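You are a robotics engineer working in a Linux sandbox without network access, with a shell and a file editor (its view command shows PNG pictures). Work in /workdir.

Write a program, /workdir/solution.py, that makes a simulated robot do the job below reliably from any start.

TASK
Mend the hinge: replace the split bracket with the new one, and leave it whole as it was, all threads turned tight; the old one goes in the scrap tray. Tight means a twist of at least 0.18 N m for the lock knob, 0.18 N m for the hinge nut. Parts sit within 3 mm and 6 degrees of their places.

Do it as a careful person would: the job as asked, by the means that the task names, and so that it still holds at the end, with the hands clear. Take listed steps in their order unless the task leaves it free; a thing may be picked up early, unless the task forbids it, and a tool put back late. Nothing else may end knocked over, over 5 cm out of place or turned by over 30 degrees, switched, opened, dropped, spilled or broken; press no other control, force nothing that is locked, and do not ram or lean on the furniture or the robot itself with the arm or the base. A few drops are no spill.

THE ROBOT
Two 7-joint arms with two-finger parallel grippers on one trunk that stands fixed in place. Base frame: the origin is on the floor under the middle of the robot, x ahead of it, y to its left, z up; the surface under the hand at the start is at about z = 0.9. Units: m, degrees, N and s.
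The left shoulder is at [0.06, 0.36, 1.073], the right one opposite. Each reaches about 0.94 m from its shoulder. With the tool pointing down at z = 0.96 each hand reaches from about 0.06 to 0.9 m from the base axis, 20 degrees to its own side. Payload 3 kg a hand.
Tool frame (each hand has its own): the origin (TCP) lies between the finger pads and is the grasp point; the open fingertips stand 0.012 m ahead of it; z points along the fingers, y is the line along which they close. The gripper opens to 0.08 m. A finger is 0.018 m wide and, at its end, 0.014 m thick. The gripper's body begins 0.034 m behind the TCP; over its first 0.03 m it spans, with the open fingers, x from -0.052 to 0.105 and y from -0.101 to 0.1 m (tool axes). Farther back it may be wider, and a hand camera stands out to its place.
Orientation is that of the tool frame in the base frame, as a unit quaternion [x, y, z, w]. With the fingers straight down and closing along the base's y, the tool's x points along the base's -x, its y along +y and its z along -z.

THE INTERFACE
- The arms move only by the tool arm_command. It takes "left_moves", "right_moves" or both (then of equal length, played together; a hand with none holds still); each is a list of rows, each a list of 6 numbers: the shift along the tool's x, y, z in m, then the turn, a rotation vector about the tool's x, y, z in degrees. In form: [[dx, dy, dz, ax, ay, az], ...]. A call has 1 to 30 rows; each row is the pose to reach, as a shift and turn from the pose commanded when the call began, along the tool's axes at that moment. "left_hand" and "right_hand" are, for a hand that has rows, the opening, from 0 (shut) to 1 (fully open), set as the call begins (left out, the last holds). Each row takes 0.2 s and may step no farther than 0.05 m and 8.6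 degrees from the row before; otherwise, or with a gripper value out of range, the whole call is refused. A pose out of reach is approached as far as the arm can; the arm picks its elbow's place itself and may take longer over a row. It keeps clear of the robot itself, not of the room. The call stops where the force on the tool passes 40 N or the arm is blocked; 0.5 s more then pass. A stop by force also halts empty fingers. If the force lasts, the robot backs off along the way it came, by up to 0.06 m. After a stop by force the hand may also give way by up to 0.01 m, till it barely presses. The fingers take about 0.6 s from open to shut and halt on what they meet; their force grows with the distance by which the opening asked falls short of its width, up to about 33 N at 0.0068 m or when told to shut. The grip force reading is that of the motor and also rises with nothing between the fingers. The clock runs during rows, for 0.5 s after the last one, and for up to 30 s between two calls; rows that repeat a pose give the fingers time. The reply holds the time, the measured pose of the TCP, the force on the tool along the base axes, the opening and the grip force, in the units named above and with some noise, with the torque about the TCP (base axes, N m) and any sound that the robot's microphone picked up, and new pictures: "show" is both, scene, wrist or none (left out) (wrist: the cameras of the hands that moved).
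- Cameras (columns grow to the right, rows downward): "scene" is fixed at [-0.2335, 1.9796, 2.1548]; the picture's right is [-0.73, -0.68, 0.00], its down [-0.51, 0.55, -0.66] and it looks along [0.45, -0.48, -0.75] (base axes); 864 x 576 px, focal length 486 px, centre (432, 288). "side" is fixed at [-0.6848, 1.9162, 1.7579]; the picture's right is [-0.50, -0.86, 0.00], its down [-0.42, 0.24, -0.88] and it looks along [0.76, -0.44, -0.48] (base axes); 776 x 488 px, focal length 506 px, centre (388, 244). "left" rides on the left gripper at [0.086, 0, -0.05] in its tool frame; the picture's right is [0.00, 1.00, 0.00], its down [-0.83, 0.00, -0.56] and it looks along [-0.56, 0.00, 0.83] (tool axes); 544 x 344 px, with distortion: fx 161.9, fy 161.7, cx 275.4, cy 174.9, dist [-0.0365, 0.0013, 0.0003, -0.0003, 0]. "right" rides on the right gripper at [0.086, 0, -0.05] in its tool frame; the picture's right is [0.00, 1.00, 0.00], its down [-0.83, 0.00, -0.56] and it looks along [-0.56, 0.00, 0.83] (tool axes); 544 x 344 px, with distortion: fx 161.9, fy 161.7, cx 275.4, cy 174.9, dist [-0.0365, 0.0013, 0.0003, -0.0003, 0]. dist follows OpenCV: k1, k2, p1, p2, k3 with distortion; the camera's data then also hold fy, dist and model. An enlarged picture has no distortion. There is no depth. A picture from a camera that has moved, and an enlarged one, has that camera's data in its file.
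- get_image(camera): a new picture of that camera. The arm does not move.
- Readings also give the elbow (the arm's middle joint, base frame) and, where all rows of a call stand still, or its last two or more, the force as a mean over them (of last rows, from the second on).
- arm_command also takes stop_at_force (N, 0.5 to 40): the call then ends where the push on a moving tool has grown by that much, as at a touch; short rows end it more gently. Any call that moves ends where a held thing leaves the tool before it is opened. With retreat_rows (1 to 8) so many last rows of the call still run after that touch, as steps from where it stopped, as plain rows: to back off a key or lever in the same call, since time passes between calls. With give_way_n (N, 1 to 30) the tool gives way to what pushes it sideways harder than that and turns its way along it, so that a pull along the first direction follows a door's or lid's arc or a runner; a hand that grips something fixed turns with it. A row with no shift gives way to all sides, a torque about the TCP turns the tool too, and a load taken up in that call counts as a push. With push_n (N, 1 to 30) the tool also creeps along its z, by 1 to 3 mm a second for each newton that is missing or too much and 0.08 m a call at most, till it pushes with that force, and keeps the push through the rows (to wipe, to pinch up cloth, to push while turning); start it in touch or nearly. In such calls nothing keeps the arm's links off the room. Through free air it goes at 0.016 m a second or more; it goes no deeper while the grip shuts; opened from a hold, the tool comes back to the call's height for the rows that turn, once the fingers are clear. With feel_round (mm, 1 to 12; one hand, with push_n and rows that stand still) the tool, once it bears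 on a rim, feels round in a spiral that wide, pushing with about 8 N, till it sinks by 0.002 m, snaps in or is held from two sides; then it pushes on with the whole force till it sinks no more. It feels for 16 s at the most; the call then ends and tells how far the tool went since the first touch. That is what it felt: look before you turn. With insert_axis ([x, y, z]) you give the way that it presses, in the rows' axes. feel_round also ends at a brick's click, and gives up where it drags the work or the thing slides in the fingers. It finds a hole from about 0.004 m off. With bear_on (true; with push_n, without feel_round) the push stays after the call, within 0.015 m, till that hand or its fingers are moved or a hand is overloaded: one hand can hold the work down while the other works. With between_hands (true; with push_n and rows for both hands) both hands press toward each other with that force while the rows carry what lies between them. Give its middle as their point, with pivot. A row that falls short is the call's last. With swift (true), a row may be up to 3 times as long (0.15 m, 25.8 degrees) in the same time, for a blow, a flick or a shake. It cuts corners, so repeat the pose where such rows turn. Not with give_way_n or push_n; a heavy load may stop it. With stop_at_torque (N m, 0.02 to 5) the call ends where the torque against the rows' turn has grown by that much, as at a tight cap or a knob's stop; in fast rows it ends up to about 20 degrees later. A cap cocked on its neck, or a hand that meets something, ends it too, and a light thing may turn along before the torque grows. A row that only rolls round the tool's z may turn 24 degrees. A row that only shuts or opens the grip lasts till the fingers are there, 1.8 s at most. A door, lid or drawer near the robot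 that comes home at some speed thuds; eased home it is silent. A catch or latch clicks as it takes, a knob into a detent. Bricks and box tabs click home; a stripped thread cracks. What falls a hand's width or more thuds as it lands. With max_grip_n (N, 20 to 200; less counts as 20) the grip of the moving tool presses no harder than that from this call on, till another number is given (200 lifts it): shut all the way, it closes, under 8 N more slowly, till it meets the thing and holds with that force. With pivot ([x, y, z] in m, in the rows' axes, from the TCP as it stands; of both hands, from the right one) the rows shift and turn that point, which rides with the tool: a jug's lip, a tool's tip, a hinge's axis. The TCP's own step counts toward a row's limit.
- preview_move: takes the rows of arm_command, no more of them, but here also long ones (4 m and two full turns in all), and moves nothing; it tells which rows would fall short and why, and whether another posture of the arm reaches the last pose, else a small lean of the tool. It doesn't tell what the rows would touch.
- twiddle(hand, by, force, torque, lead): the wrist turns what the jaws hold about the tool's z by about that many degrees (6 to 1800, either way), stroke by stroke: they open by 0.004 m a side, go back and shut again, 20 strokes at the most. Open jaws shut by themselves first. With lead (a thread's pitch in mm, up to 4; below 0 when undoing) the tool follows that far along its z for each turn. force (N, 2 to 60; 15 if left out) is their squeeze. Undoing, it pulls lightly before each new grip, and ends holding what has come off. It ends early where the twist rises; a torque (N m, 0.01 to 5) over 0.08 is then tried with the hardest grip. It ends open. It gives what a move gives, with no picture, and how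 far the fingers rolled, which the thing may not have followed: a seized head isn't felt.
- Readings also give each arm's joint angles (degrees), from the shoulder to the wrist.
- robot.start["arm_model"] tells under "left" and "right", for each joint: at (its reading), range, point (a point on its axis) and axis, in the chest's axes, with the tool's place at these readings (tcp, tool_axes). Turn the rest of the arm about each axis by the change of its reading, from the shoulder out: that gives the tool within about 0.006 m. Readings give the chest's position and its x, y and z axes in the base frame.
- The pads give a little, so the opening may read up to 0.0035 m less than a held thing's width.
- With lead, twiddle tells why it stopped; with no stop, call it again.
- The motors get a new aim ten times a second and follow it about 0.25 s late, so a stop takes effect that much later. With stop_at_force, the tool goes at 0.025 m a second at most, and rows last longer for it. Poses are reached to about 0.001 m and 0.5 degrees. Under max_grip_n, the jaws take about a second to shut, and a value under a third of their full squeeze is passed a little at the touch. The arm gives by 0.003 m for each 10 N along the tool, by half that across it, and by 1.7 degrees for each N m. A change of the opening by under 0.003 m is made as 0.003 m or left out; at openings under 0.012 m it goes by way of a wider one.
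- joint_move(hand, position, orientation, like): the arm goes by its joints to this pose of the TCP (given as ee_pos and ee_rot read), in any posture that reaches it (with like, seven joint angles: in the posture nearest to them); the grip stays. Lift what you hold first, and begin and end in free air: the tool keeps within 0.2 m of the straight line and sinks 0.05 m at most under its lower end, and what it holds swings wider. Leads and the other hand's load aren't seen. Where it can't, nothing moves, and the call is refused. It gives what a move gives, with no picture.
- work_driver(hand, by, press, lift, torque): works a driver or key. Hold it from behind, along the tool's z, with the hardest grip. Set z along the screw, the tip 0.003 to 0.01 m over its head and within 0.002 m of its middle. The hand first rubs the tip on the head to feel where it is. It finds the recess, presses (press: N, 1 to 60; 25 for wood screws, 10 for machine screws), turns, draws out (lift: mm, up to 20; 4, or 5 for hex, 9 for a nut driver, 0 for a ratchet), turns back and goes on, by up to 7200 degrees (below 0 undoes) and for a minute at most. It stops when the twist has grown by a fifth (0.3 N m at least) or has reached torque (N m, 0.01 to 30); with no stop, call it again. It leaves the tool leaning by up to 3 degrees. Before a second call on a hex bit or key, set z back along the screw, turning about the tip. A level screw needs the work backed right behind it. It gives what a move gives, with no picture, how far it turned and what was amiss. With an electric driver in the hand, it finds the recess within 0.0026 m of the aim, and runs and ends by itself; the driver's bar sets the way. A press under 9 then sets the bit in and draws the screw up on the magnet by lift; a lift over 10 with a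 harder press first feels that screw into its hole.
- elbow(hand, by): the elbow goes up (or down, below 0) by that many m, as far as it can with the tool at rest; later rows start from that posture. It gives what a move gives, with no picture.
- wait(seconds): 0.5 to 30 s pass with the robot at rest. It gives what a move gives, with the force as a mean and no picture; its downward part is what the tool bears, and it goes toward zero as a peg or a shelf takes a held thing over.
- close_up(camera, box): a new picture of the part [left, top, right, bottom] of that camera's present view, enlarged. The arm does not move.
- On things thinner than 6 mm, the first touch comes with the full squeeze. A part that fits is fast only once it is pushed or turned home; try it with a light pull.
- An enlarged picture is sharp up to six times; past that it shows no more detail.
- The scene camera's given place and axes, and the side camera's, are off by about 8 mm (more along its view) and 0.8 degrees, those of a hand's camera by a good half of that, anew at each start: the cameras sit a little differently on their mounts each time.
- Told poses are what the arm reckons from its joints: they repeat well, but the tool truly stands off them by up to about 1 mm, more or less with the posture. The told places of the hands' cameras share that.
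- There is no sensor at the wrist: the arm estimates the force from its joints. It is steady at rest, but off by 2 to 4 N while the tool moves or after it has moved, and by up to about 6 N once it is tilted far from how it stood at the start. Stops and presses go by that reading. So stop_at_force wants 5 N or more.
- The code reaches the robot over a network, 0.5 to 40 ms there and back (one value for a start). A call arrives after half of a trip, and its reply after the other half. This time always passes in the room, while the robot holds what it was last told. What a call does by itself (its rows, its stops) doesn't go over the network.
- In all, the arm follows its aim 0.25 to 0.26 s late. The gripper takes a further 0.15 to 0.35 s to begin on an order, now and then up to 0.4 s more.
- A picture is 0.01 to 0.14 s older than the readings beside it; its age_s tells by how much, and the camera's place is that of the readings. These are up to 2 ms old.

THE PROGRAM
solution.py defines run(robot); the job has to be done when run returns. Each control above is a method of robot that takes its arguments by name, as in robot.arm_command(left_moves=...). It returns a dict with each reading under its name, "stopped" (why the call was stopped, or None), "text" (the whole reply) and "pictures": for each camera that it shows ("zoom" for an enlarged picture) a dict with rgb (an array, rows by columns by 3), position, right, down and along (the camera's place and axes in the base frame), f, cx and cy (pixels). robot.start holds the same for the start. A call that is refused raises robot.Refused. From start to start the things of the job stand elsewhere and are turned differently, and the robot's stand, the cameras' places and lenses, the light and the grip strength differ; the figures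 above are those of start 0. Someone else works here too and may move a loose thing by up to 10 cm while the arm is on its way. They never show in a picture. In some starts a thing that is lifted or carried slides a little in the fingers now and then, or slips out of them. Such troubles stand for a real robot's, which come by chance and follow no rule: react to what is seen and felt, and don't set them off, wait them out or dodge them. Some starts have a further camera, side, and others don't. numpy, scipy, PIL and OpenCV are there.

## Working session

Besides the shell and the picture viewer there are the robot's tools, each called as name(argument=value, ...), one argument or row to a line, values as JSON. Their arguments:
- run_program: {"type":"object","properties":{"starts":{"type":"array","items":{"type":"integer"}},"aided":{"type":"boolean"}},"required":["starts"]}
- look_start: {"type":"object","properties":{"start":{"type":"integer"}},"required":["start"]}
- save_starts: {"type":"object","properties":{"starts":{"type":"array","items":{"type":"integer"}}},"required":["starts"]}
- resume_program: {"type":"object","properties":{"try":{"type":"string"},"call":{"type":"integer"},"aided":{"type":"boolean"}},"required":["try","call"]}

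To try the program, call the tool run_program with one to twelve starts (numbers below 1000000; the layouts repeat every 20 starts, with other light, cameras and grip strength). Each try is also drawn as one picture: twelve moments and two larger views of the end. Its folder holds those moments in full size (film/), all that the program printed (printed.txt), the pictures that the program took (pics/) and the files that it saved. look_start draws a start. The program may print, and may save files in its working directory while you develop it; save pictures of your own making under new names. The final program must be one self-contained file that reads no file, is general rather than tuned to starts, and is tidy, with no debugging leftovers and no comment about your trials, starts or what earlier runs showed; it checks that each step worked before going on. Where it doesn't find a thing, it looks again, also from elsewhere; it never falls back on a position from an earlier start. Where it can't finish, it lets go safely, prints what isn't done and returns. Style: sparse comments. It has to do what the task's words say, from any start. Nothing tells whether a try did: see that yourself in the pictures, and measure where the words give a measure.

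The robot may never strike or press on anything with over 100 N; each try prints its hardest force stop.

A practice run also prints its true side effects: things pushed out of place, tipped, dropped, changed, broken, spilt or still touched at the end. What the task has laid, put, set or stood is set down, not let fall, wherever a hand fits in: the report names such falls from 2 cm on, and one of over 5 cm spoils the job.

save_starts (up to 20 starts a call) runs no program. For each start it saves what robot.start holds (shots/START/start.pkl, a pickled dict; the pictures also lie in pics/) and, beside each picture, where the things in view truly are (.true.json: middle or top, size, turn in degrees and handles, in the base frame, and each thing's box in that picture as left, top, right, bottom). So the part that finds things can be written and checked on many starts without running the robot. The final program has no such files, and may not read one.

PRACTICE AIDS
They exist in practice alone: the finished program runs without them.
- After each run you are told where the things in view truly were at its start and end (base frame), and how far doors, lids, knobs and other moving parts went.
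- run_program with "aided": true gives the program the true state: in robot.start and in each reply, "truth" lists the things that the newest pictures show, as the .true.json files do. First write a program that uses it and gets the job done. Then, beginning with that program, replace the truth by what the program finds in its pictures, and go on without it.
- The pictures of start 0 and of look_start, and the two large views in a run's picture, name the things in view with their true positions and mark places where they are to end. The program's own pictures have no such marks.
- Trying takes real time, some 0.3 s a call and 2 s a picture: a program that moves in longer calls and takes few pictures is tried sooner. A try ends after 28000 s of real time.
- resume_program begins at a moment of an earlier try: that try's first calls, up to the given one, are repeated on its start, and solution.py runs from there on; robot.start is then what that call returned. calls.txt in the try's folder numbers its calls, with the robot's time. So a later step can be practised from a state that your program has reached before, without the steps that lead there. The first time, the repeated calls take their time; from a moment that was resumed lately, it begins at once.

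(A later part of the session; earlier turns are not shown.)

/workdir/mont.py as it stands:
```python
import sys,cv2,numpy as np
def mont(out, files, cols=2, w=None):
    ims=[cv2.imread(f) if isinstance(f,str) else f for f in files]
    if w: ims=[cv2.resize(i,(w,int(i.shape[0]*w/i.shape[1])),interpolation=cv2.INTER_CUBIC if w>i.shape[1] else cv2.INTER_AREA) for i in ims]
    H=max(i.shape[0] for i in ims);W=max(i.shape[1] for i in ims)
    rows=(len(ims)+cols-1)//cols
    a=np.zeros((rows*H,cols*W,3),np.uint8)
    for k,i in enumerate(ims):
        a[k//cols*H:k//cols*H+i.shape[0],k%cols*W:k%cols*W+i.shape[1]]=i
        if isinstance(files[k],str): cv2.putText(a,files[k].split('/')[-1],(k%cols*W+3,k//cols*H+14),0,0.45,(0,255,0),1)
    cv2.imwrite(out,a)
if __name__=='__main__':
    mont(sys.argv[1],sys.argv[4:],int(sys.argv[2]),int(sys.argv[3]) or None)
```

View /workdir/v/a.png

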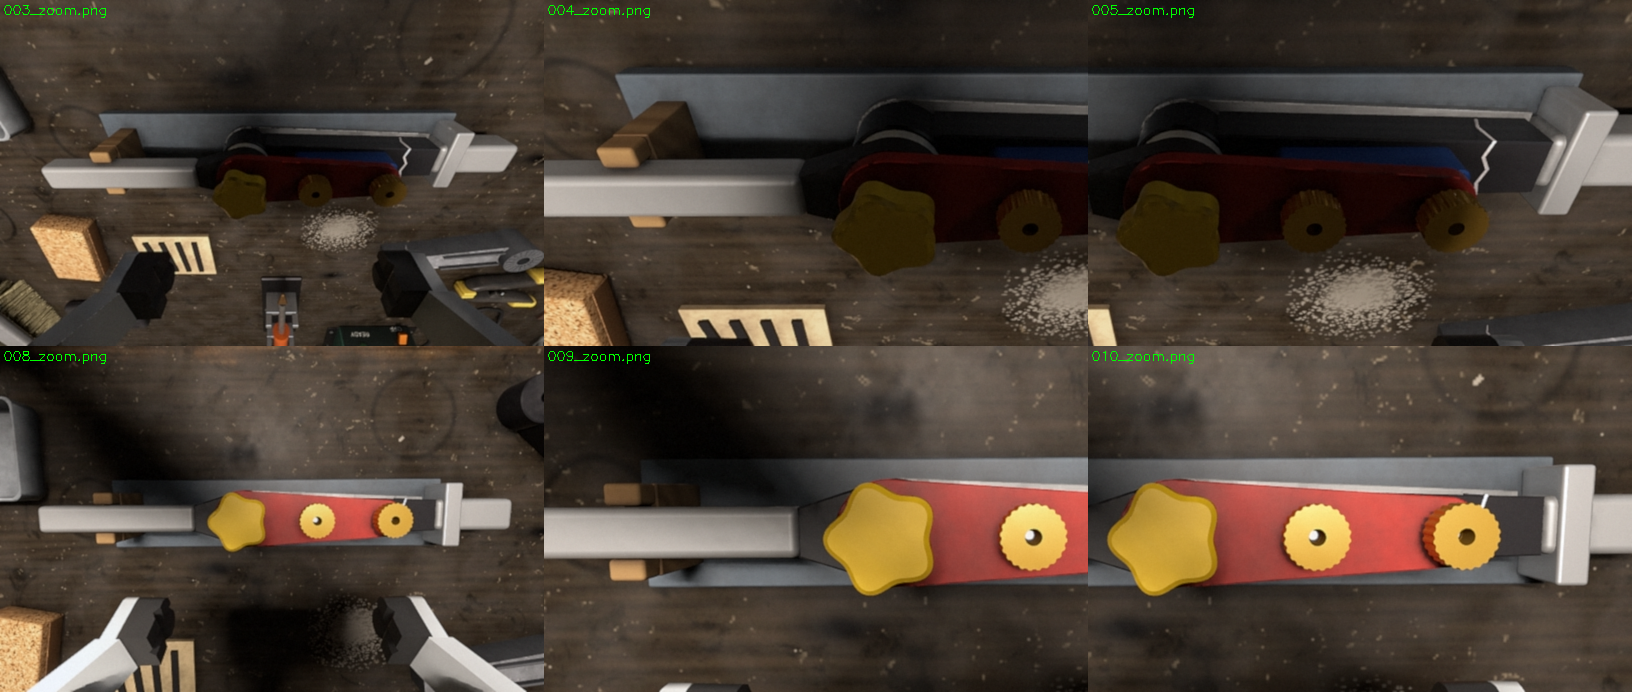

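View /workdir/v/b.png

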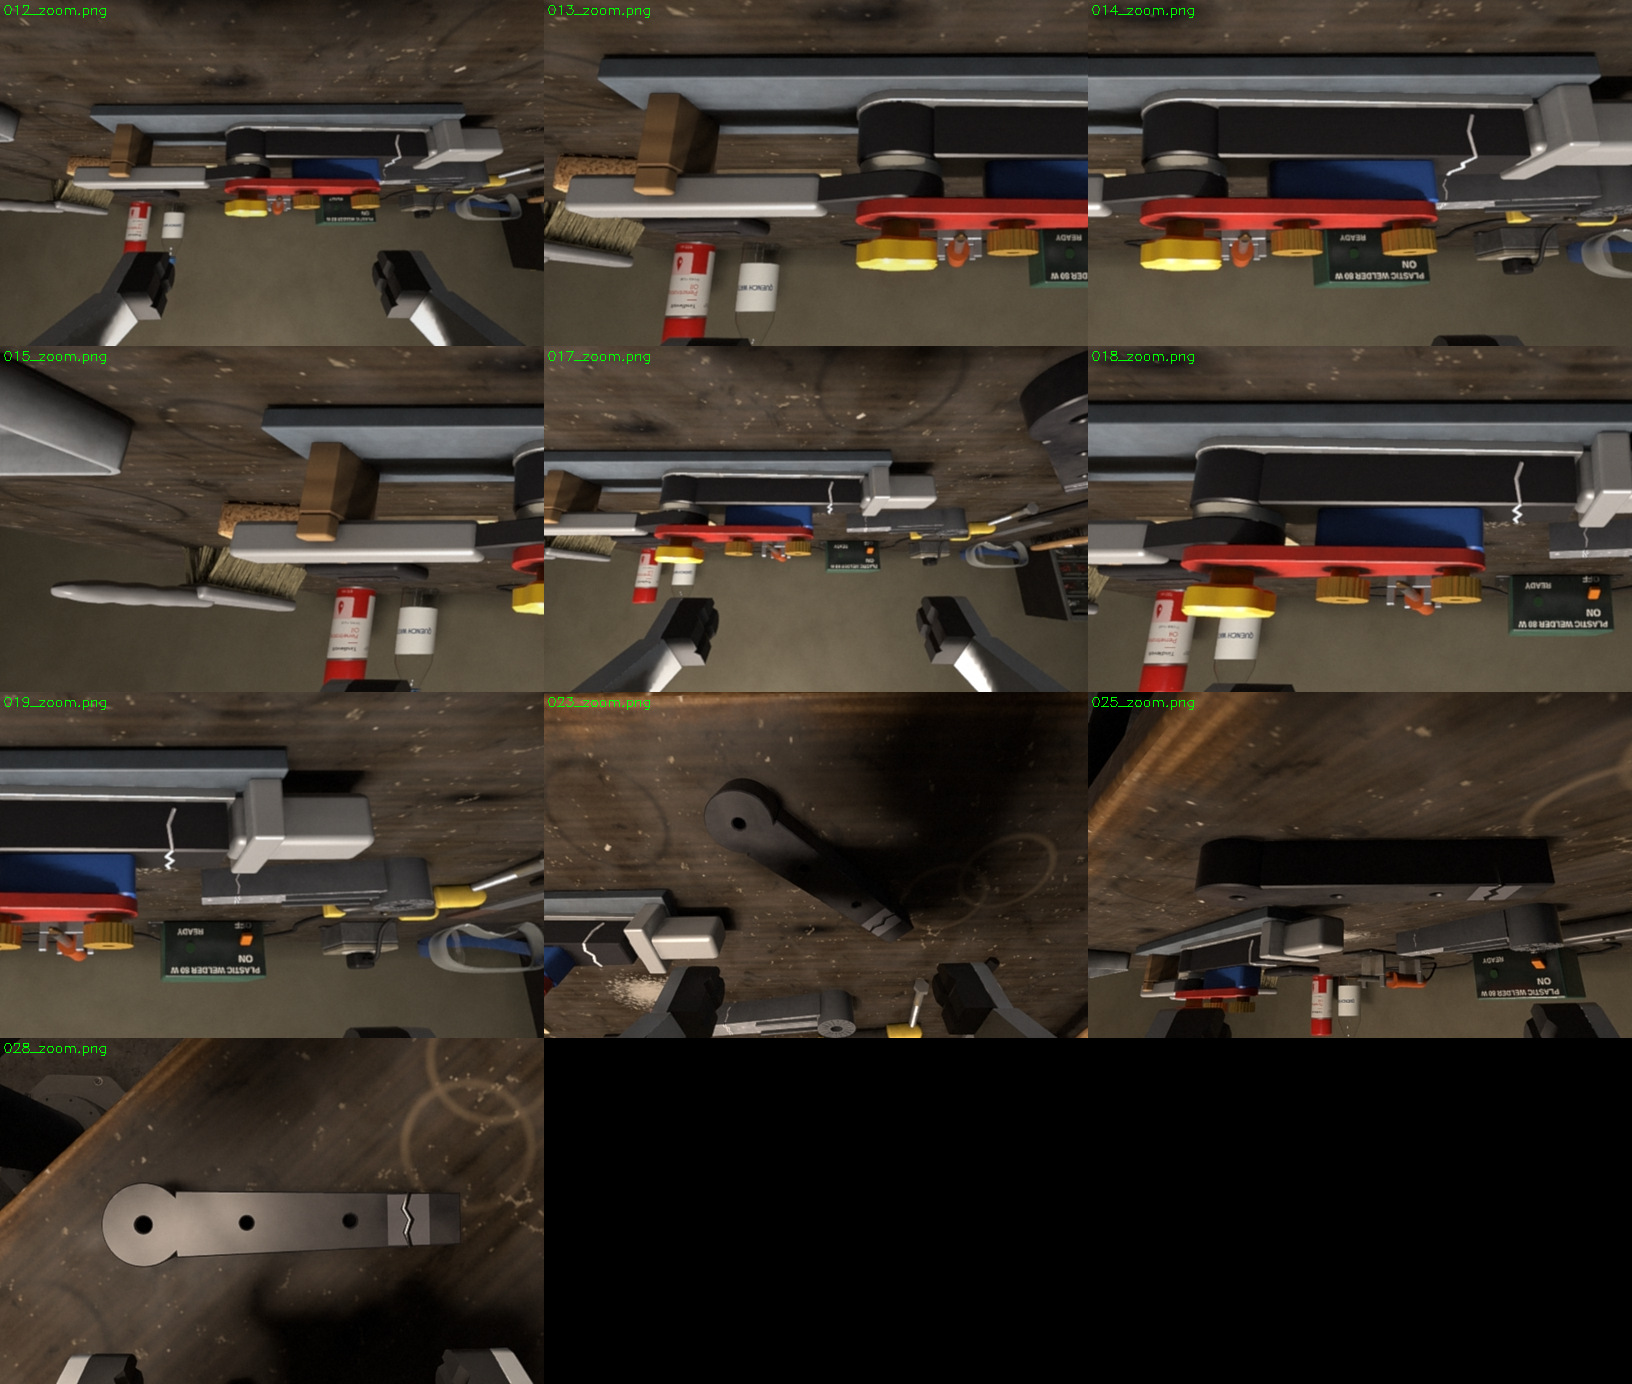

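View /workdir/runs/003_start0/film.png

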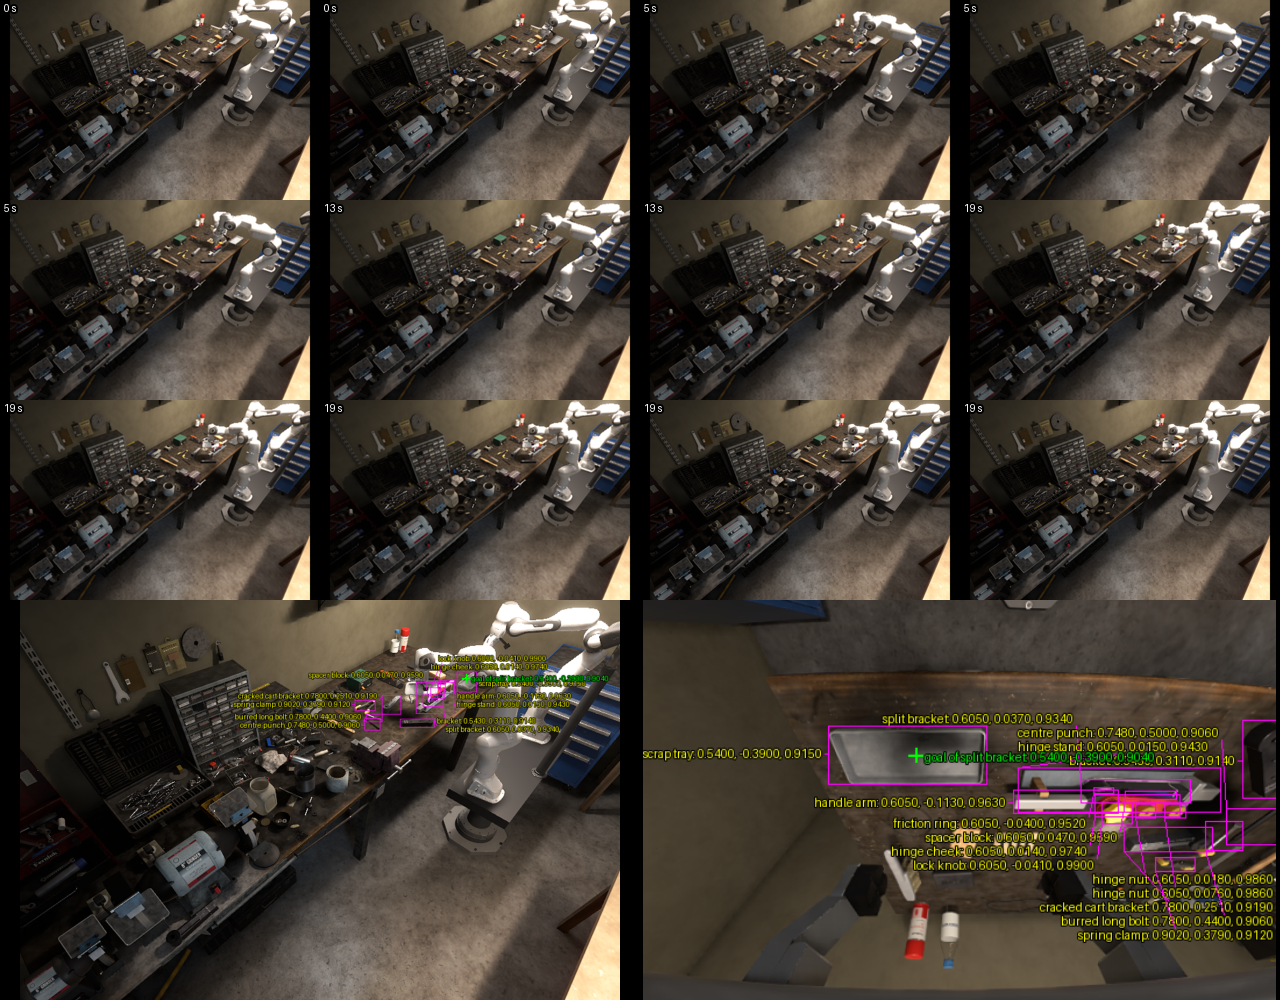

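```bash
cd /workdir; cat > lib0.py <<'EOF'
import numpy as np, cv2, pickle
from scipy.spatial.transform import Rotation as Rot

DOWN = np.diag([-1.0, 1.0, -1.0])
def Rz(d): return Rot.from_euler('z', d, degrees=True).as_matrix()
def Ry(d): return Rot.from_euler('y', d, degrees=True).as_matrix()
def Rx(d): return Rot.from_euler('x', d, degrees=True).as_matrix()
SKIP = ('chest', 'left_elbow', 'right_elbow')
class Arm:
    def __init__(s, robot, name):
        s.r, s.n = robot, name
        s.sync(robot.start)
    def sync(s, o):
        s.last = o
        s.p = np.array(o[s.n+'_ee_pos'], float); s.R = Rot.from_quat(o[s.n+'_ee_rot']).as_matrix()
        return o
    def show(s, tag=''):
        other = 'left' if s.n == 'right' else 'right'
        print(tag, '|', ' | '.join(l.replace(s.n+'_', '') for l in s.last['text'].split('\n') if not l.startswith(SKIP) and not l.startswith(other)))
    def cmd(s, rows, **kw):
        if 'hand' in kw: kw[s.n+'_hand'] = kw.pop('hand')
        return s.sync(s.r.arm_command(**{s.n+'_moves': [list(map(float, r)) for r in rows]}, **kw))
    def go(s, p=None, R=None, step=0.04, dstep=8.0, hold=2, **kw):
        p = s.p if p is None else np.array(p, float); R = s.R if R is None else R
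        while True:
            d = s.R.T @ (p - s.p); w = Rot.from_matrix(s.R.T @ R).as_rotvec(degrees=True)
            n = max(1, int(np.ceil(max(np.linalg.norm(d)/step, np.linalg.norm(w)/dstep))))
            m = min(n, 30-hold)
            rows = [np.r_[d, w]*(i+1)/n for i in range(m)]
            rows += [rows[-1]]*hold
            o = s.cmd(rows, **kw)
            if o['stopped'] or 'out of reach' in o['text']:
                s.show('STOP'); return o
            if m == n: return o
    def grip(s, w, **kw):
        return s.cmd([[0]*6]*2, hand=w/0.08, **kw)
    def tw(s, **kw):
        s.sync(s.r.twiddle(hand=s.n, **kw)); s.show('twiddle %s' % kw); return s.last
    def zoom(s, c, half=60):
        return s.r.close_up(camera=s.n, box=[int(c[0]-half*1.58), int(c[1]-half), int(c[0]+half*1.58), int(c[1]+half)])
def truth(o, name):
    return [(t['centre'], t['yaw'], t['tilt']) for t in o['truth'] if t['name'] == name]
EOF
cat > body.py <<'EOF'

def run(robot):
    L = Arm(robot, 'left'); R = Arm(robot, 'right')
    L.go([0.45, 0.45, 1.25])
    K = np.array([0.605, -0.040, 0.0])
    R.go(K+[0,0,1.06], Rz(0)@DOWN, hand=0.7)
    R.go(K+[0,0,1.0], DOWN); R.go(K+[0,0,1.0], DOWN); R.show('at knob')
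    R.zoom((275,250), 80)
    R.grip(0); R.show('grip')
    z = R.zoom((275,250), 80); print(truth(z, 'lock knob'))
    R.tw(by=-360, lead=-1.25, force=30, torque=0.6)
    z = R.zoom((275,250), 80); print(truth(z, 'lock knob'))
    R.tw(by=-360, lead=-1.25, force=30, torque=0.6)
    z = R.zoom((275,250), 80); print(truth(z, 'lock knob'))
    R.tw(by=-720, lead=-1.25, force=30, torque=0.6)
    z = R.zoom((275,250), 80); print(truth(z, 'lock knob'))
EOF
cat lib0.py body.py > solution.py
```

```text
(no output)
```

run_program(
  starts=[0],
  aided=true,
)

```text
start 0: the program ran to its end; ended at 131 s after 13 calls; force stops 0; side effects: none; picture: runs/004_start0/film.png
truly, at the start (base frame, m): bracket middle [0.543, 0.311, 0.914], turned -132.0 degrees; friction ring middle [0.605, -0.04, 0.952], turned -90.0 degrees; spacer block middle [0.605, 0.047, 0.959], turned -90.0 degrees; handle arm middle [0.605, -0.113, 0.963], turned -90.0 degrees; hinge cheek middle [0.605, 0.014, 0.974], turned -90.0 degrees; lock knob middle [0.605, -0.041, 0.99], turned -90.0 degrees; hinge nut middle [0.605, 0.018, 0.986], turned -90.0 degrees; hinge nut middle [0.605, 0.076, 0.986], turned -90.0 degrees; split bracket middle [0.605, 0.037, 0.934], turned -90.0 degrees; hinge scrap top [0.54, -0.39, 0.904], turned -90.0 degrees; hinge stand middle [0.605, 0.015, 0.943], turned -90.0 degrees; scrap tray middle [0.54, -0.39, 0.915], turned -90.0 degrees; sanding block middle [0.77, -0.3, 0.915], turned -10.0 degrees; black filler strip middle [0.8, -0.196, 0.907], turned 9.0 degrees; black filler strip middle [0.8, -0.174, 0.907], turned 6.0 degrees; black filler strip middle [0.8, -0.152, 0.907], turned 3.0 degrees
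truly, at the end (base frame, m): bracket middle [0.543, 0.311, 0.914], turned -132.0 degrees; friction ring middle [0.605, -0.04, 0.952], turned -90.0 degrees; spacer block middle [0.605, 0.047, 0.959], turned -90.0 degrees; handle arm middle [0.605, -0.114, 0.963], turned -90.0 degrees; hinge cheek middle [0.605, 0.014, 0.974], turned -90.0 degrees; lock knob middle [0.605, -0.042, 0.995], turned -89.0 degrees; hinge nut middle [0.605, 0.018, 0.987], turned 84.0 degrees; hinge nut middle [0.605, 0.076, 0.986], turned -90.0 degrees; split bracket middle [0.605, 0.037, 0.934], turned -90.0 degrees; hinge scrap top [0.54, -0.39, 0.904], turned -90.0 degrees; hinge stand middle [0.605, 0.015, 0.943], turned -90.0 degrees; black filler strip middle [0.8, -0.13, 0.907], turned 0.0 degrees; black filler strip middle [0.8, -0.152, 0.907], turned 3.0 degrees; pale plywood board middle [0.8, -0.163, 0.903], turned -90.0 degrees; black filler strip middle [0.8, -0.174, 0.907], turned 6.0 degrees; black filler strip middle [0.8, -0.196, 0.907], turned 9.0 degrees
at knob | time_s: 7.3 | ee_pos: [0.6048, -0.04, 1.0001] | ee_rot: [0.0, 1.0, 0.0, 0.0] | force: [0.6, -1.7, 0.0] | mean force: [0.5, -1.8, -0.07] | moment: [0.29, 0.04, 0.05] | grip_width: 0.056 | grip_force: 0.2 | joint angles: [18.1, 18.7, 13.5, 104.8, -5.1, 57.0, 33.7] | right joints allow a turn about the tool's z of: [90.0, -270.0]
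grip | time_s: 8.8 | ee_pos: [0.6053, -0.0411, 1.0002] | ee_rot: [0.001, 1.0, -0.001, 0.0] | force: [-0.6, -4.8, 0.0] | mean force: [-0.33, -3.49, 0.17] | moment: [0.29, 0.06, 0.0] | grip_width: 0.0403 | grip_force: 33.4 | joint angles: [18.1, 18.7, 13.5, 104.8, -5.2, 57.2, 33.8] | right joints allow a turn about the tool's z of: [90.0, -270.0]
[([0.605, -0.042, 0.99], -90.0, 0)]
twiddle {'by': -360, 'lead': -1.25, 'force': 30, 'torque': 0.6} | time_s: 33.5 | ee_pos: [0.6047, -0.0411, 1.0016] | ee_rot: [1.0, 0.0, -0.001, 0.0] | force: [2.0, 0.4, 0.8] | mean force: [1.85, 0.47, 0.74] | moment: [0.01, 0.16, 0.03] | grip_width: 0.0612 | grip_force: 0.0 | joint angles: [-2.5, 21.9, 36.5, 104.5, -15.0, 58.6, -140.0] | fingers rolled: -360.0 | strokes: 3
[([0.605, -0.041, 0.991], -90.0, 0)]
twiddle {'by': -360, 'lead': -1.25, 'force': 30, 'torque': 0.6} | time_s: 67.8 | ee_pos: [0.605, -0.0411, 1.0029] | ee_rot: [1.0, 0.002, 0.0, 0.005] | force: [0.5, -0.7, 0.5] | mean force: [0.43, -0.69, 0.34] | moment: [0.06, -0.12, -0.1] | grip_width: 0.0614 | grip_force: 0.1 | joint angles: [-1.2, 21.7, 35.3, 104.2, -15.0, 59.0, -140.2] | fingers rolled: -360.0 | strokes: 3
[([0.605, -0.042, 0.992], -90.0, 0)]
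twiddle {'by': -720, 'lead': -1.25, 'force': 30, 'torque': 0.6} | time_s: 130.7 | ee_pos: [0.6049, -0.0412, 1.0063] | ee_rot: [1.0, 0.006, 0.003, 0.002] | force: [0.3, 0.2, 0.6] | mean force: [0.14, 0.15, 0.81] | moment: [0.18, -0.03, 0.05] | grip_width: 0.0612 | grip_force: 0.0 | joint angles: [-0.1, 20.8, 33.9, 104.6, -13.9, 58.4, -141.4] | fingers rolled: -720.0 | strokes: 5
[([0.605, -0.042, 0.995], -89.0, 0)]
```

```bash
cd /workdir; d=$(ls -d runs/* | tail -1); cat $d/printed.txt; python3 mont.py v/a.png 3 0 $d/pics/*zoom.png
```

```text
at knob | time_s: 7.3 | ee_pos: [0.6048, -0.04, 1.0001] | ee_rot: [0.0, 1.0, 0.0, 0.0] | force: [0.6, -1.7, 0.0] | mean force: [0.5, -1.8, -0.07] | moment: [0.29, 0.04, 0.05] | grip_width: 0.056 | grip_force: 0.2 | joint angles: [18.1, 18.7, 13.5, 104.8, -5.1, 57.0, 33.7] | right joints allow a turn about the tool's z of: [90.0, -270.0]
grip | time_s: 8.8 | ee_pos: [0.6053, -0.0411, 1.0002] | ee_rot: [0.001, 1.0, -0.001, 0.0] | force: [-0.6, -4.8, 0.0] | mean force: [-0.33, -3.49, 0.17] | moment: [0.29, 0.06, 0.0] | grip_width: 0.0403 | grip_force: 33.4 | joint angles: [18.1, 18.7, 13.5, 104.8, -5.2, 57.2, 33.8] | right joints allow a turn about the tool's z of: [90.0, -270.0]
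[([0.605, -0.042, 0.99], -90.0, 0)]
twiddle {'by': -360, 'lead': -1.25, 'force': 30, 'torque': 0.6} | time_s: 33.5 | ee_pos: [0.6047, -0.0411, 1.0016] | ee_rot: [1.0, 0.0, -0.001, 0.0] | force: [2.0, 0.4, 0.8] | mean force: [1.85, 0.47, 0.74] | moment: [0.01, 0.16, 0.03] | grip_width: 0.0612 | grip_force: 0.0 | joint angles: [-2.5, 21.9, 36.5, 104.5, -15.0, 58.6, -140.0] | fingers rolled: -360.0 | strokes: 3
[([0.605, -0.041, 0.991], -90.0, 0)]
twiddle {'by': -360, 'lead': -1.25, 'force': 30, 'torque': 0.6} | time_s: 67.8 | ee_pos: [0.605, -0.0411, 1.0029] | ee_rot: [1.0, 0.002, 0.0, 0.005] | force: [0.5, -0.7, 0.5] | mean force: [0.43, -0.69, 0.34] | moment: [0.06, -0.12, -0.1] | grip_width: 0.0614 | grip_force: 0.1 | joint angles: [-1.2, 21.7, 35.3, 104.2, -15.0, 59.0, -140.2] | fingers rolled: -360.0 | strokes: 3
[([0.605, -0.042, 0.992], -90.0, 0)]
twiddle {'by': -720, 'lead': -1.25, 'force': 30, 'torque': 0.6} | time_s: 130.7 | ee_pos: [0.6049, -0.0412, 1.0063] | ee_rot: [1.0, 0.006, 0.003, 0.002] | force: [0.3, 0.2, 0.6] | mean force: [0.14, 0.15, 0.81] | moment: [0.18, -0.03, 0.05] | grip_width: 0.0612 | grip_force: 0.0 | joint angles: [-0.1, 20.8, 33.9, 104.6, -13.9, 58.4, -141.4] | fingers rolled: -720.0 | strokes: 5
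[([0.605, -0.042, 0.995], -89.0, 0)]
```

View /workdir/v/a.png

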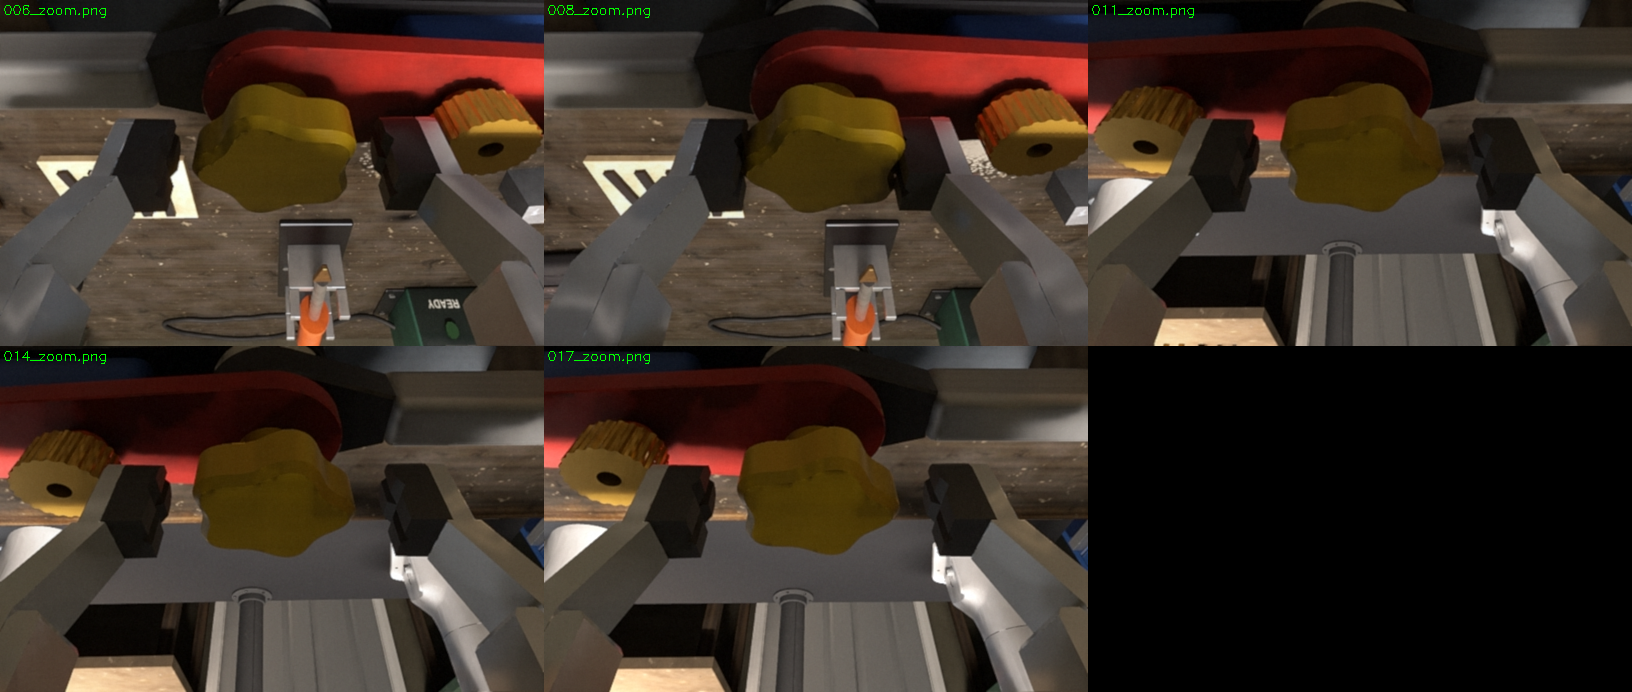

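```bash
cd /workdir; cat > body.py <<'EOF'
import time
def run(robot):
    t0 = time.time()
    L = Arm(robot, 'left'); R = Arm(robot, 'right')
    first = robot.start['left_ee_pos'][0] < 0.5
    print('real', t0)
    L.go([0.45, 0.45, 1.25])
    K = np.array([0.605, 0.076, 0.0]) if first else np.array([0.605, 0.018, 0.0])
    R.go(K+[0,0,1.06], Rz(-70)@DOWN, hand=0.034/0.08)
    R.go(K+[0,0,0.997]); R.go(K+[0,0,0.997], Rz(-70)@DOWN); R.show('at nut')
    print('real', time.time()-t0)
    z = R.zoom((275,250), 80); print(truth(z, 'hinge nut'))
    print('real', time.time()-t0)
    for k in range(3):
        swift = k > 0
        step = [24, 50, 72][k] if first else [24, 25.5, 36][k]
        n = int(300/step)
        lead = 0.001
        for sgn, w in ((-1, 0), (1, 0.034)):
            rows = [[0]*6] + [[0, 0, -lead*step*(i+1)/360 if sgn < 0 and not first else 0, 0, 0, sgn*step*(i+1)] for i in range(n)]
            try:
                R.cmd(rows, hand=w/0.08, swift=swift)
            except robot.Refused as e:
                print('refused', e); continue
            R.show('stroke %d %s' % (sgn, n*step)); print('real', time.time()-t0)
        z = R.zoom((275,250), 80); print(truth(z, 'hinge nut'))
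EOF
cat lib0.py body.py > solution.py
```

```text
(no output)
```

run_program(
  starts=[0,1],
  aided=true,
)

```text
start 0: the program ran to its end; ended at 15 s after 14 calls; force stops 0; side effects: none; picture: runs/005_start0/film.png
truly, at the start (base frame, m): bracket middle [0.543, 0.311, 0.914], turned -132.0 degrees; friction ring middle [0.605, -0.04, 0.952], turned -90.0 degrees; spacer block middle [0.605, 0.047, 0.959], turned -90.0 degrees; handle arm middle [0.605, -0.113, 0.963], turned -90.0 degrees; hinge cheek middle [0.605, 0.014, 0.974], turned -90.0 degrees; lock knob middle [0.605, -0.041, 0.99], turned -90.0 degrees; hinge nut middle [0.605, 0.018, 0.986], turned -90.0 degrees; hinge nut middle [0.605, 0.076, 0.986], turned -90.0 degrees; split bracket middle [0.605, 0.037, 0.934], turned -90.0 degrees; hinge scrap top [0.54, -0.39, 0.904], turned -90.0 degrees; hinge stand middle [0.605, 0.015, 0.943], turned -90.0 degrees; scrap tray middle [0.54, -0.39, 0.915], turned -90.0 degrees; sanding block middle [0.77, -0.3, 0.915], turned -10.0 degrees; black filler strip middle [0.8, -0.196, 0.907], turned 9.0 degrees; black filler strip middle [0.8, -0.174, 0.907], turned 6.0 degrees; black filler strip middle [0.8, -0.152, 0.907], turned 3.0 degrees
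truly, at the end (base frame, m): bracket middle [0.543, 0.311, 0.914], turned -132.0 degrees; friction ring middle [0.605, -0.04, 0.952], turned -90.0 degrees; spacer block middle [0.605, 0.047, 0.959], turned -90.0 degrees; handle arm middle [0.605, -0.114, 0.963], turned -90.0 degrees; hinge cheek middle [0.605, 0.014, 0.974], turned -90.0 degrees; lock knob middle [0.605, -0.041, 0.99], turned -90.0 degrees; hinge nut middle [0.605, 0.018, 0.986], turned -90.0 degrees; hinge nut middle [0.605, 0.076, 0.987], turned -161.0 degrees; split bracket middle [0.605, 0.037, 0.934], turned -90.0 degrees; hinge scrap top [0.54, -0.39, 0.904], turned -90.0 degrees; hinge stand middle [0.605, 0.015, 0.943], turned -90.0 degrees; cracked cart bracket middle [0.78, 0.251, 0.919], turned -82.0 degrees; black filler strip middle [0.8, -0.13, 0.907], turned 0.0 degrees; black filler strip middle [0.8, -0.152, 0.907], turned 3.0 degrees; pale plywood board middle [0.8, -0.163, 0.903], turned -90.0 degrees; black filler strip middle [0.8, -0.174, 0.907], turned 6.0 degrees
real 1798214184.9862533
at nut | time_s: 7.9 | ee_pos: [0.6048, 0.0762, 0.9975] | ee_rot: [0.574, 0.819, 0.0, 0.001] | force: [-0.4, -0.9, 0.5] | mean force: [-0.61, -0.93, 0.56] | moment: [0.26, -0.02, -0.15] | grip_width: 0.0337 | grip_force: 0.1 | joint angles: [28.6, 30.7, 12.6, 86.7, -7.3, 63.3, 112.8] | right joints allow a turn about the tool's z of: [10.0, -340.0]
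real 10.802956819534302
[([0.605, 0.018, 0.986], -90.0, 0), ([0.605, 0.076, 0.986], -90.0, 0)]
real 12.91121244430542
stroke -1 288 | time_s: 11.8 | ee_pos: [0.6049, 0.0761, 0.9982] | ee_rot: [0.945, 0.328, 0.002, -0.001] | force: [-2.3, -0.3, 3.6] | moment: [0.08, -0.25, 0.1] | grip_width: 0.0247 | grip_force: 33.4 | joint angles: [-3.3, 45.4, 58.1, 84.8, -39.5, 71.7, -158.8] | right joints allow a turn about the tool's z of: [300.0, -60.0]
real 33.47999548912048
stroke 1 288 | time_s: 15.3 | ee_pos: [0.605, 0.0755, 0.9965] | ee_rot: [0.577, 0.817, 0.002, -0.002] | force: [-0.7, -0.8, -1.8] | moment: [0.06, -0.1, 0.1] | grip_width: 0.0337 | grip_force: 0.0 | joint angles: [29.4, 30.6, 11.5, 87.0, -6.3, 62.9, 112.7] | right joints allow a turn about the tool's z of: [10.0, -340.0]
real 40.88321805000305
[([0.605, 0.018, 0.986], -90.0, 0), ([0.605, 0.076, 0.987], -161.0, 0)]
refused row 2 steps farther than a row can; nothing moved
refused row 2 steps farther than a row can; nothing moved
[([0.605, 0.018, 0.986], -90.0, 0), ([0.605, 0.076, 0.987], -161.0, 0)]
refused row 2 steps farther than a row can; nothing moved
refused row 2 steps farther than a row can; nothing moved
[([0.605, 0.018, 0.986], -90.0, 0), ([0.605, 0.076, 0.987], -161.0, 0)]

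start 1: the program ran to its end; ended at 22 s after 14 calls; force stops 0; side effects: none; picture: runs/005_start1/film.png
truly, at the start (base frame, m): bracket middle [0.522, 0.402, 0.914], turned 26.0 degrees; friction ring middle [0.605, -0.04, 0.952], turned -90.0 degrees; spacer block middle [0.605, 0.047, 0.959], turned -90.0 degrees; handle arm middle [0.605, -0.114, 0.963], turned -90.0 degrees; hinge cheek middle [0.605, 0.014, 0.974], turned -90.0 degrees; lock knob middle [0.605, -0.042, 0.99], turned -90.0 degrees; hinge nut middle [0.605, 0.018, 0.986], turned -90.0 degrees; hinge nut middle [0.605, 0.076, 0.986], turned -90.0 degrees; split bracket middle [0.605, 0.037, 0.934], turned -90.0 degrees; hinge scrap top [0.54, -0.39, 0.904], turned -90.0 degrees; sanding block middle [0.77, -0.3, 0.915], turned -10.0 degrees; cracked cart bracket middle [0.78, 0.251, 0.919], turned -82.0 degrees; scrap tray middle [0.54, -0.39, 0.915], turned -90.0 degrees; hinge stand middle [0.605, 0.015, 0.943], turned -90.0 degrees; black filler strip middle [0.8, -0.196, 0.907], turned 9.0 degrees; black filler strip middle [0.8, -0.174, 0.907], turned 6.0 degrees
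truly, at the end (base frame, m): bracket middle [0.522, 0.402, 0.914], turned 26.0 degrees; friction ring middle [0.605, -0.04, 0.952], turned -90.0 degrees; spacer block middle [0.605, 0.047, 0.959], turned -90.0 degrees; handle arm middle [0.605, -0.114, 0.963], turned -90.0 degrees; hinge cheek middle [0.605, 0.014, 0.974], turned -90.0 degrees; lock knob middle [0.605, -0.042, 0.99], turned -90.0 degrees; hinge nut middle [0.605, 0.018, 0.988], turned 121.0 degrees; hinge nut middle [0.605, 0.076, 0.986], turned -90.0 degrees; split bracket middle [0.605, 0.037, 0.934], turned -90.0 degrees; hinge scrap top [0.54, -0.39, 0.904], turned -90.0 degrees; hinge stand middle [0.605, 0.015, 0.943], turned -90.0 degrees; black filler strip middle [0.8, -0.13, 0.907], turned 0.0 degrees; black filler strip middle [0.8, -0.152, 0.907], turned 3.0 degrees; pale plywood board middle [0.8, -0.163, 0.903], turned -90.0 degrees; black filler strip middle [0.8, -0.174, 0.907], turned 6.0 degrees; black filler strip middle [0.8, -0.196, 0.907], turned 9.0 degrees
real 1798214184.9701374
at nut | time_s: 7.3 | ee_pos: [0.6044, 0.0185, 0.9966] | ee_rot: [0.573, 0.82, 0.001, 0.0] | force: [-1.5, 1.0, 1.1] | mean force: [-1.42, 1.07, 1.14] | moment: [-0.03, -0.09, -0.14] | grip_width: 0.0343 | grip_force: 0.0 | joint angles: [25.9, 24.0, 10.3, 97.0, -4.9, 59.3, 107.7] | right joints allow a turn about the tool's z of: [10.0, -340.0]
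real 9.36349606513977
[([0.605, 0.018, 0.986], -90.0, 0), ([0.605, 0.076, 0.986], -90.0, 0)]
real 11.386677742004395
stroke -1 288 | time_s: 10.8 | ee_pos: [0.6059, 0.0185, 0.9976] | ee_rot: [0.945, 0.328, 0.001, 0.001] | force: [2.1, 0.5, -0.3] | moment: [0.14, -0.24, -0.01] | grip_width: 0.0247 | grip_force: 36.0 | joint angles: [-9.4, 36.0, 54.4, 95.3, -32.0, 65.3, -164.7] | right joints allow a turn about the tool's z of: [300.0, -50.0]
real 30.252471446990967
stroke 1 288 | time_s: 14.8 | ee_pos: [0.6052, 0.0181, 0.9981] | ee_rot: [0.576, 0.817, 0.0, -0.001] | force: [-1.7, -0.1, -0.4] | moment: [0.13, -0.13, -0.1] | grip_width: 0.0347 | grip_force: 0.2 | joint angles: [28.4, 23.9, 7.2, 96.9, -3.3, 59.4, 107.1] | right joints allow a turn about the tool's z of: [10.0, -340.0]
real 39.8173189163208
[([0.605, 0.018, 0.987], -160.0, 0), ([0.605, 0.076, 0.986], -90.0, 0)]
stroke -1 280.5 | time_s: 18.1 | ee_pos: [0.6059, 0.0179, 0.9988] | ee_rot: [0.964, 0.265, 0.0, 0.002] | force: [2.3, -2.5, 1.4] | moment: [0.18, 0.08, -0.02] | grip_width: 0.0252 | grip_force: 36.5 | joint angles: [-7.9, 34.9, 52.3, 95.1, -30.1, 65.2, -158.2] | right joints allow a turn about the tool's z of: [290.0, -60.0]
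real 61.1549870967865
stroke 1 280.5 | time_s: 21.4 | ee_pos: [0.6043, 0.019, 0.9987] | ee_rot: [0.579, 0.816, -0.003, 0.001] | force: [-0.4, -0.2, 0.7] | moment: [0.24, -0.05, -0.09] | grip_width: 0.0342 | grip_force: 0.1 | joint angles: [27.6, 24.0, 8.5, 96.5, -4.2, 60.0, 108.1] | right joints allow a turn about the tool's z of: [10.0, -340.0]
real 68.27493023872375
[([0.605, 0.018, 0.988], 121.0, 0), ([0.605, 0.076, 0.986], -90.0, 0)]
refused row 2 steps farther than a row can; nothing moved
refused row 2 steps farther than a row can; nothing moved
[([0.605, 0.018, 0.988], 121.0, 0), ([0.605, 0.076, 0.986], -90.0, 0)]
```

```bash
cd /workdir; for d in $(ls -d runs/* | tail -2); do head -1 $d/printed.txt; done;  python3 mont.py v/a.png 4 400 $(for d in $(ls -d runs/* | tail -2); do ls $d/pics/*zoom.png; done)
```

```text
real 1798214184.9862533
real 1798214184.9701374
```

View /workdir/v/a.png

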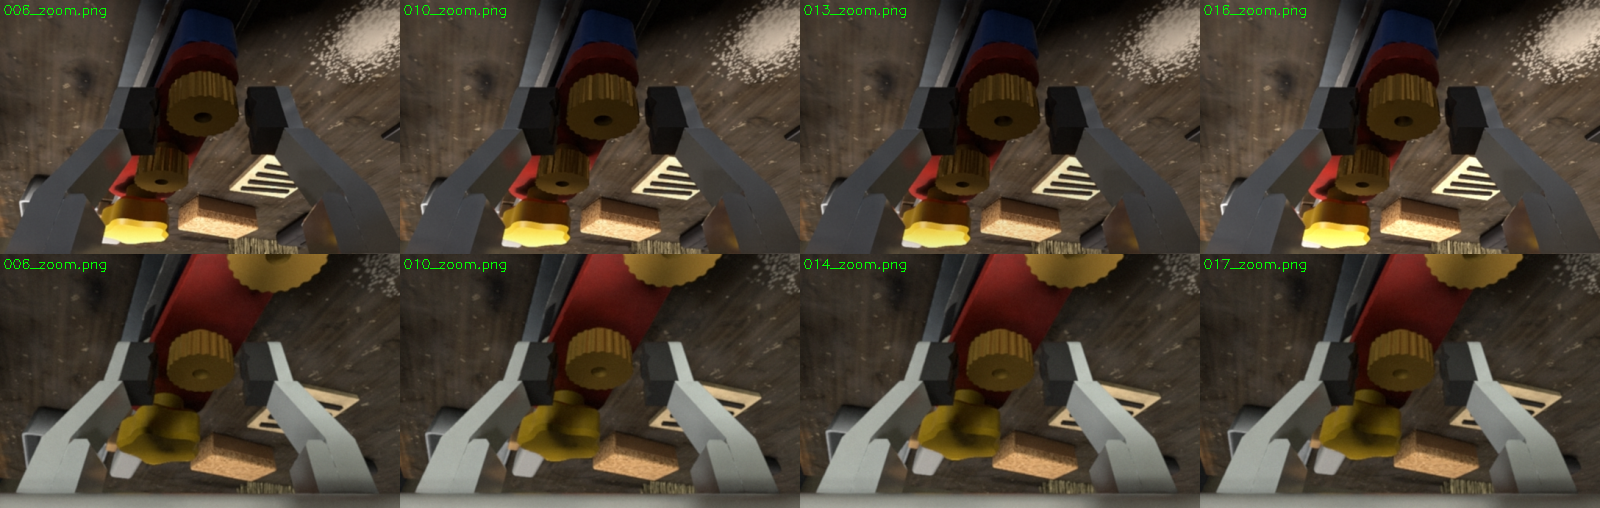

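```bash
cd /workdir; cat > body.py <<'EOF'
import time
def yaw_of(R): return np.degrees(np.arctan2(-R[1,0], -R[0,0]))
def brief(A, tag):
    o = A.last; n = A.n
    print(tag, 't', o['time_s'], 'p', o[n+'_ee_pos'], 'yaw %.1f' % yaw_of(A.R), 'F', o[n+'_force'], 'M', o[n+'_moment'], 'w', o[n+'_grip_width'], 'j7', o[n+'_joint angles'][6], o['stopped'] or '',
          [l for l in o['text'].split('\n') if 'sound' in l or 'heard' in l or 'reach' in l])
def stroke(A, p, by, w, step=24, **kw):
    d = A.R.T @ (p - A.p)
    n = int(np.ceil(abs(by)/step - 1e-6))
    rows = [[0]*6] + [[*(d*(i+1)/n), 0, 0, by*(i+1)/n] for i in range(n)]
    return A.cmd(rows, hand=w/0.08, **kw)
def run(robot):
    t0 = time.time()
    L = Arm(robot, 'left'); R = Arm(robot, 'right')
    key = {0.4847:'curve', 0.5386:'nut', 0.5305:'knob', 0.5943:'knobcurve', 0.5055:'nutoff', 0.6221: 'knoboff'}[robot.start['left_ee_pos'][0]]
    print(key, t0)
    tr = robot.start['truth']
    sp = [t for t in tr if t['name'] == 'spacer block'][0]['centre']
    K = np.array([sp[0], sp[1]-0.087, 0])
    L.go([0.45, 0.5, 1.25])
    knob = key.startswith('knob')
    name = 'lock knob' if knob else 'hinge nut'
    P = K + [0, 0 if knob else 0.116, 0]
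    wo = 0.048 if knob else 0.034
    z0 = 1.002 if knob else 0.997
    def tru():
        z = R.zoom((275,250), 80); print('   truth', truth(z, name), 'real %.0f' % (time.time()-t0))
    if 'curve' in key:
        Rg = Rz(18)@DOWN
        R.go(P+[0,0,1.06], Rg, hand=wo/0.08); R.go(P+[0,0,z0], Rg); R.go(P+[0,0,z0], Rg); brief(R, 'at')
        R.grip(0); brief(R, 'grip')
        for a in [-2,-2,-2,-2,-4,-4,-4,-10,-10,-10, 10,10,10]+[4]*16:
            R.cmd([[0,0,0,0,0,a]]*2); brief(R, 'roll %d' % a)
            if a in(10,-10): tru()
        tru()
        for a in [8]*4:
            R.cmd([[0,0,0,0,0,a]]*2); brief(R, 'roll %d' % a); tru()
        R.grip(wo); brief(R, 'open'); tru()
        return
    Rg = Rz(-54)@DOWN
    R.go(P+[0,0,1.06], Rg, hand=wo/0.08); R.go(P+[0,0,z0], Rg); R.go(P+[0,0,z0], Rg); brief(R, 'at')
    pitch = 0.00125
    z = z0
    for k in range(12):
        zs = z
        z += pitch*0.8
        stroke(R, P+[0,0,z+(0.002 if k >= 3 else 0)], -288, 0); brief(R, 'undo %d' % k)
        if k >= 3:
            zb = R.p[2]
            R.cmd([[0,0,-0.002,0,0,0]]*2); brief(R, '  pull')
            tru()
            if R.p[2]-zb > 0.0012: break
            R.cmd([[0,0,0.004,0,0,0]]*1)
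        stroke(R, P+[0,0,z], 288, wo); brief(R, 'back')
    R.go(P+[0,0,R.p[2]+0.02]); tru()
    R.cmd([[0,0,0,0,0,-24*i] for i in (0,)])
    off = np.array([0.0015,0,0]) if 'off' in key else np.zeros(3)
    R.go(P+off+[0,0,z+0.006]); R.go(P+off+[0,0,z+0.006]); brief(R, 'over')
    R.go(P+off+[0,0,z-0.008], step=0.002, stop_at_force=6); brief(R, 'touch'); tru()
    z = R.p[2]
    for k in range(12):
        z -= pitch*0.8
        o = stroke(R, P+off+[0,0,z-0.001], 288, 0, stop_at_torque=0.3); brief(R, 'on %d' % k); tru()
        if o['stopped']: break
        z = R.p[2]
        stroke(R, P+[0,0,z], -288, wo); brief(R, 'back'); off = off*0
    for a in [3]*5:
        R.cmd([[0,0,0,0,0,a]]*2); brief(R, 'roll %d' % a)
    R.grip(wo); brief(R, 'open'); tru()
EOF
cat lib0.py body.py > solution.py
```

```text
(no output)
```

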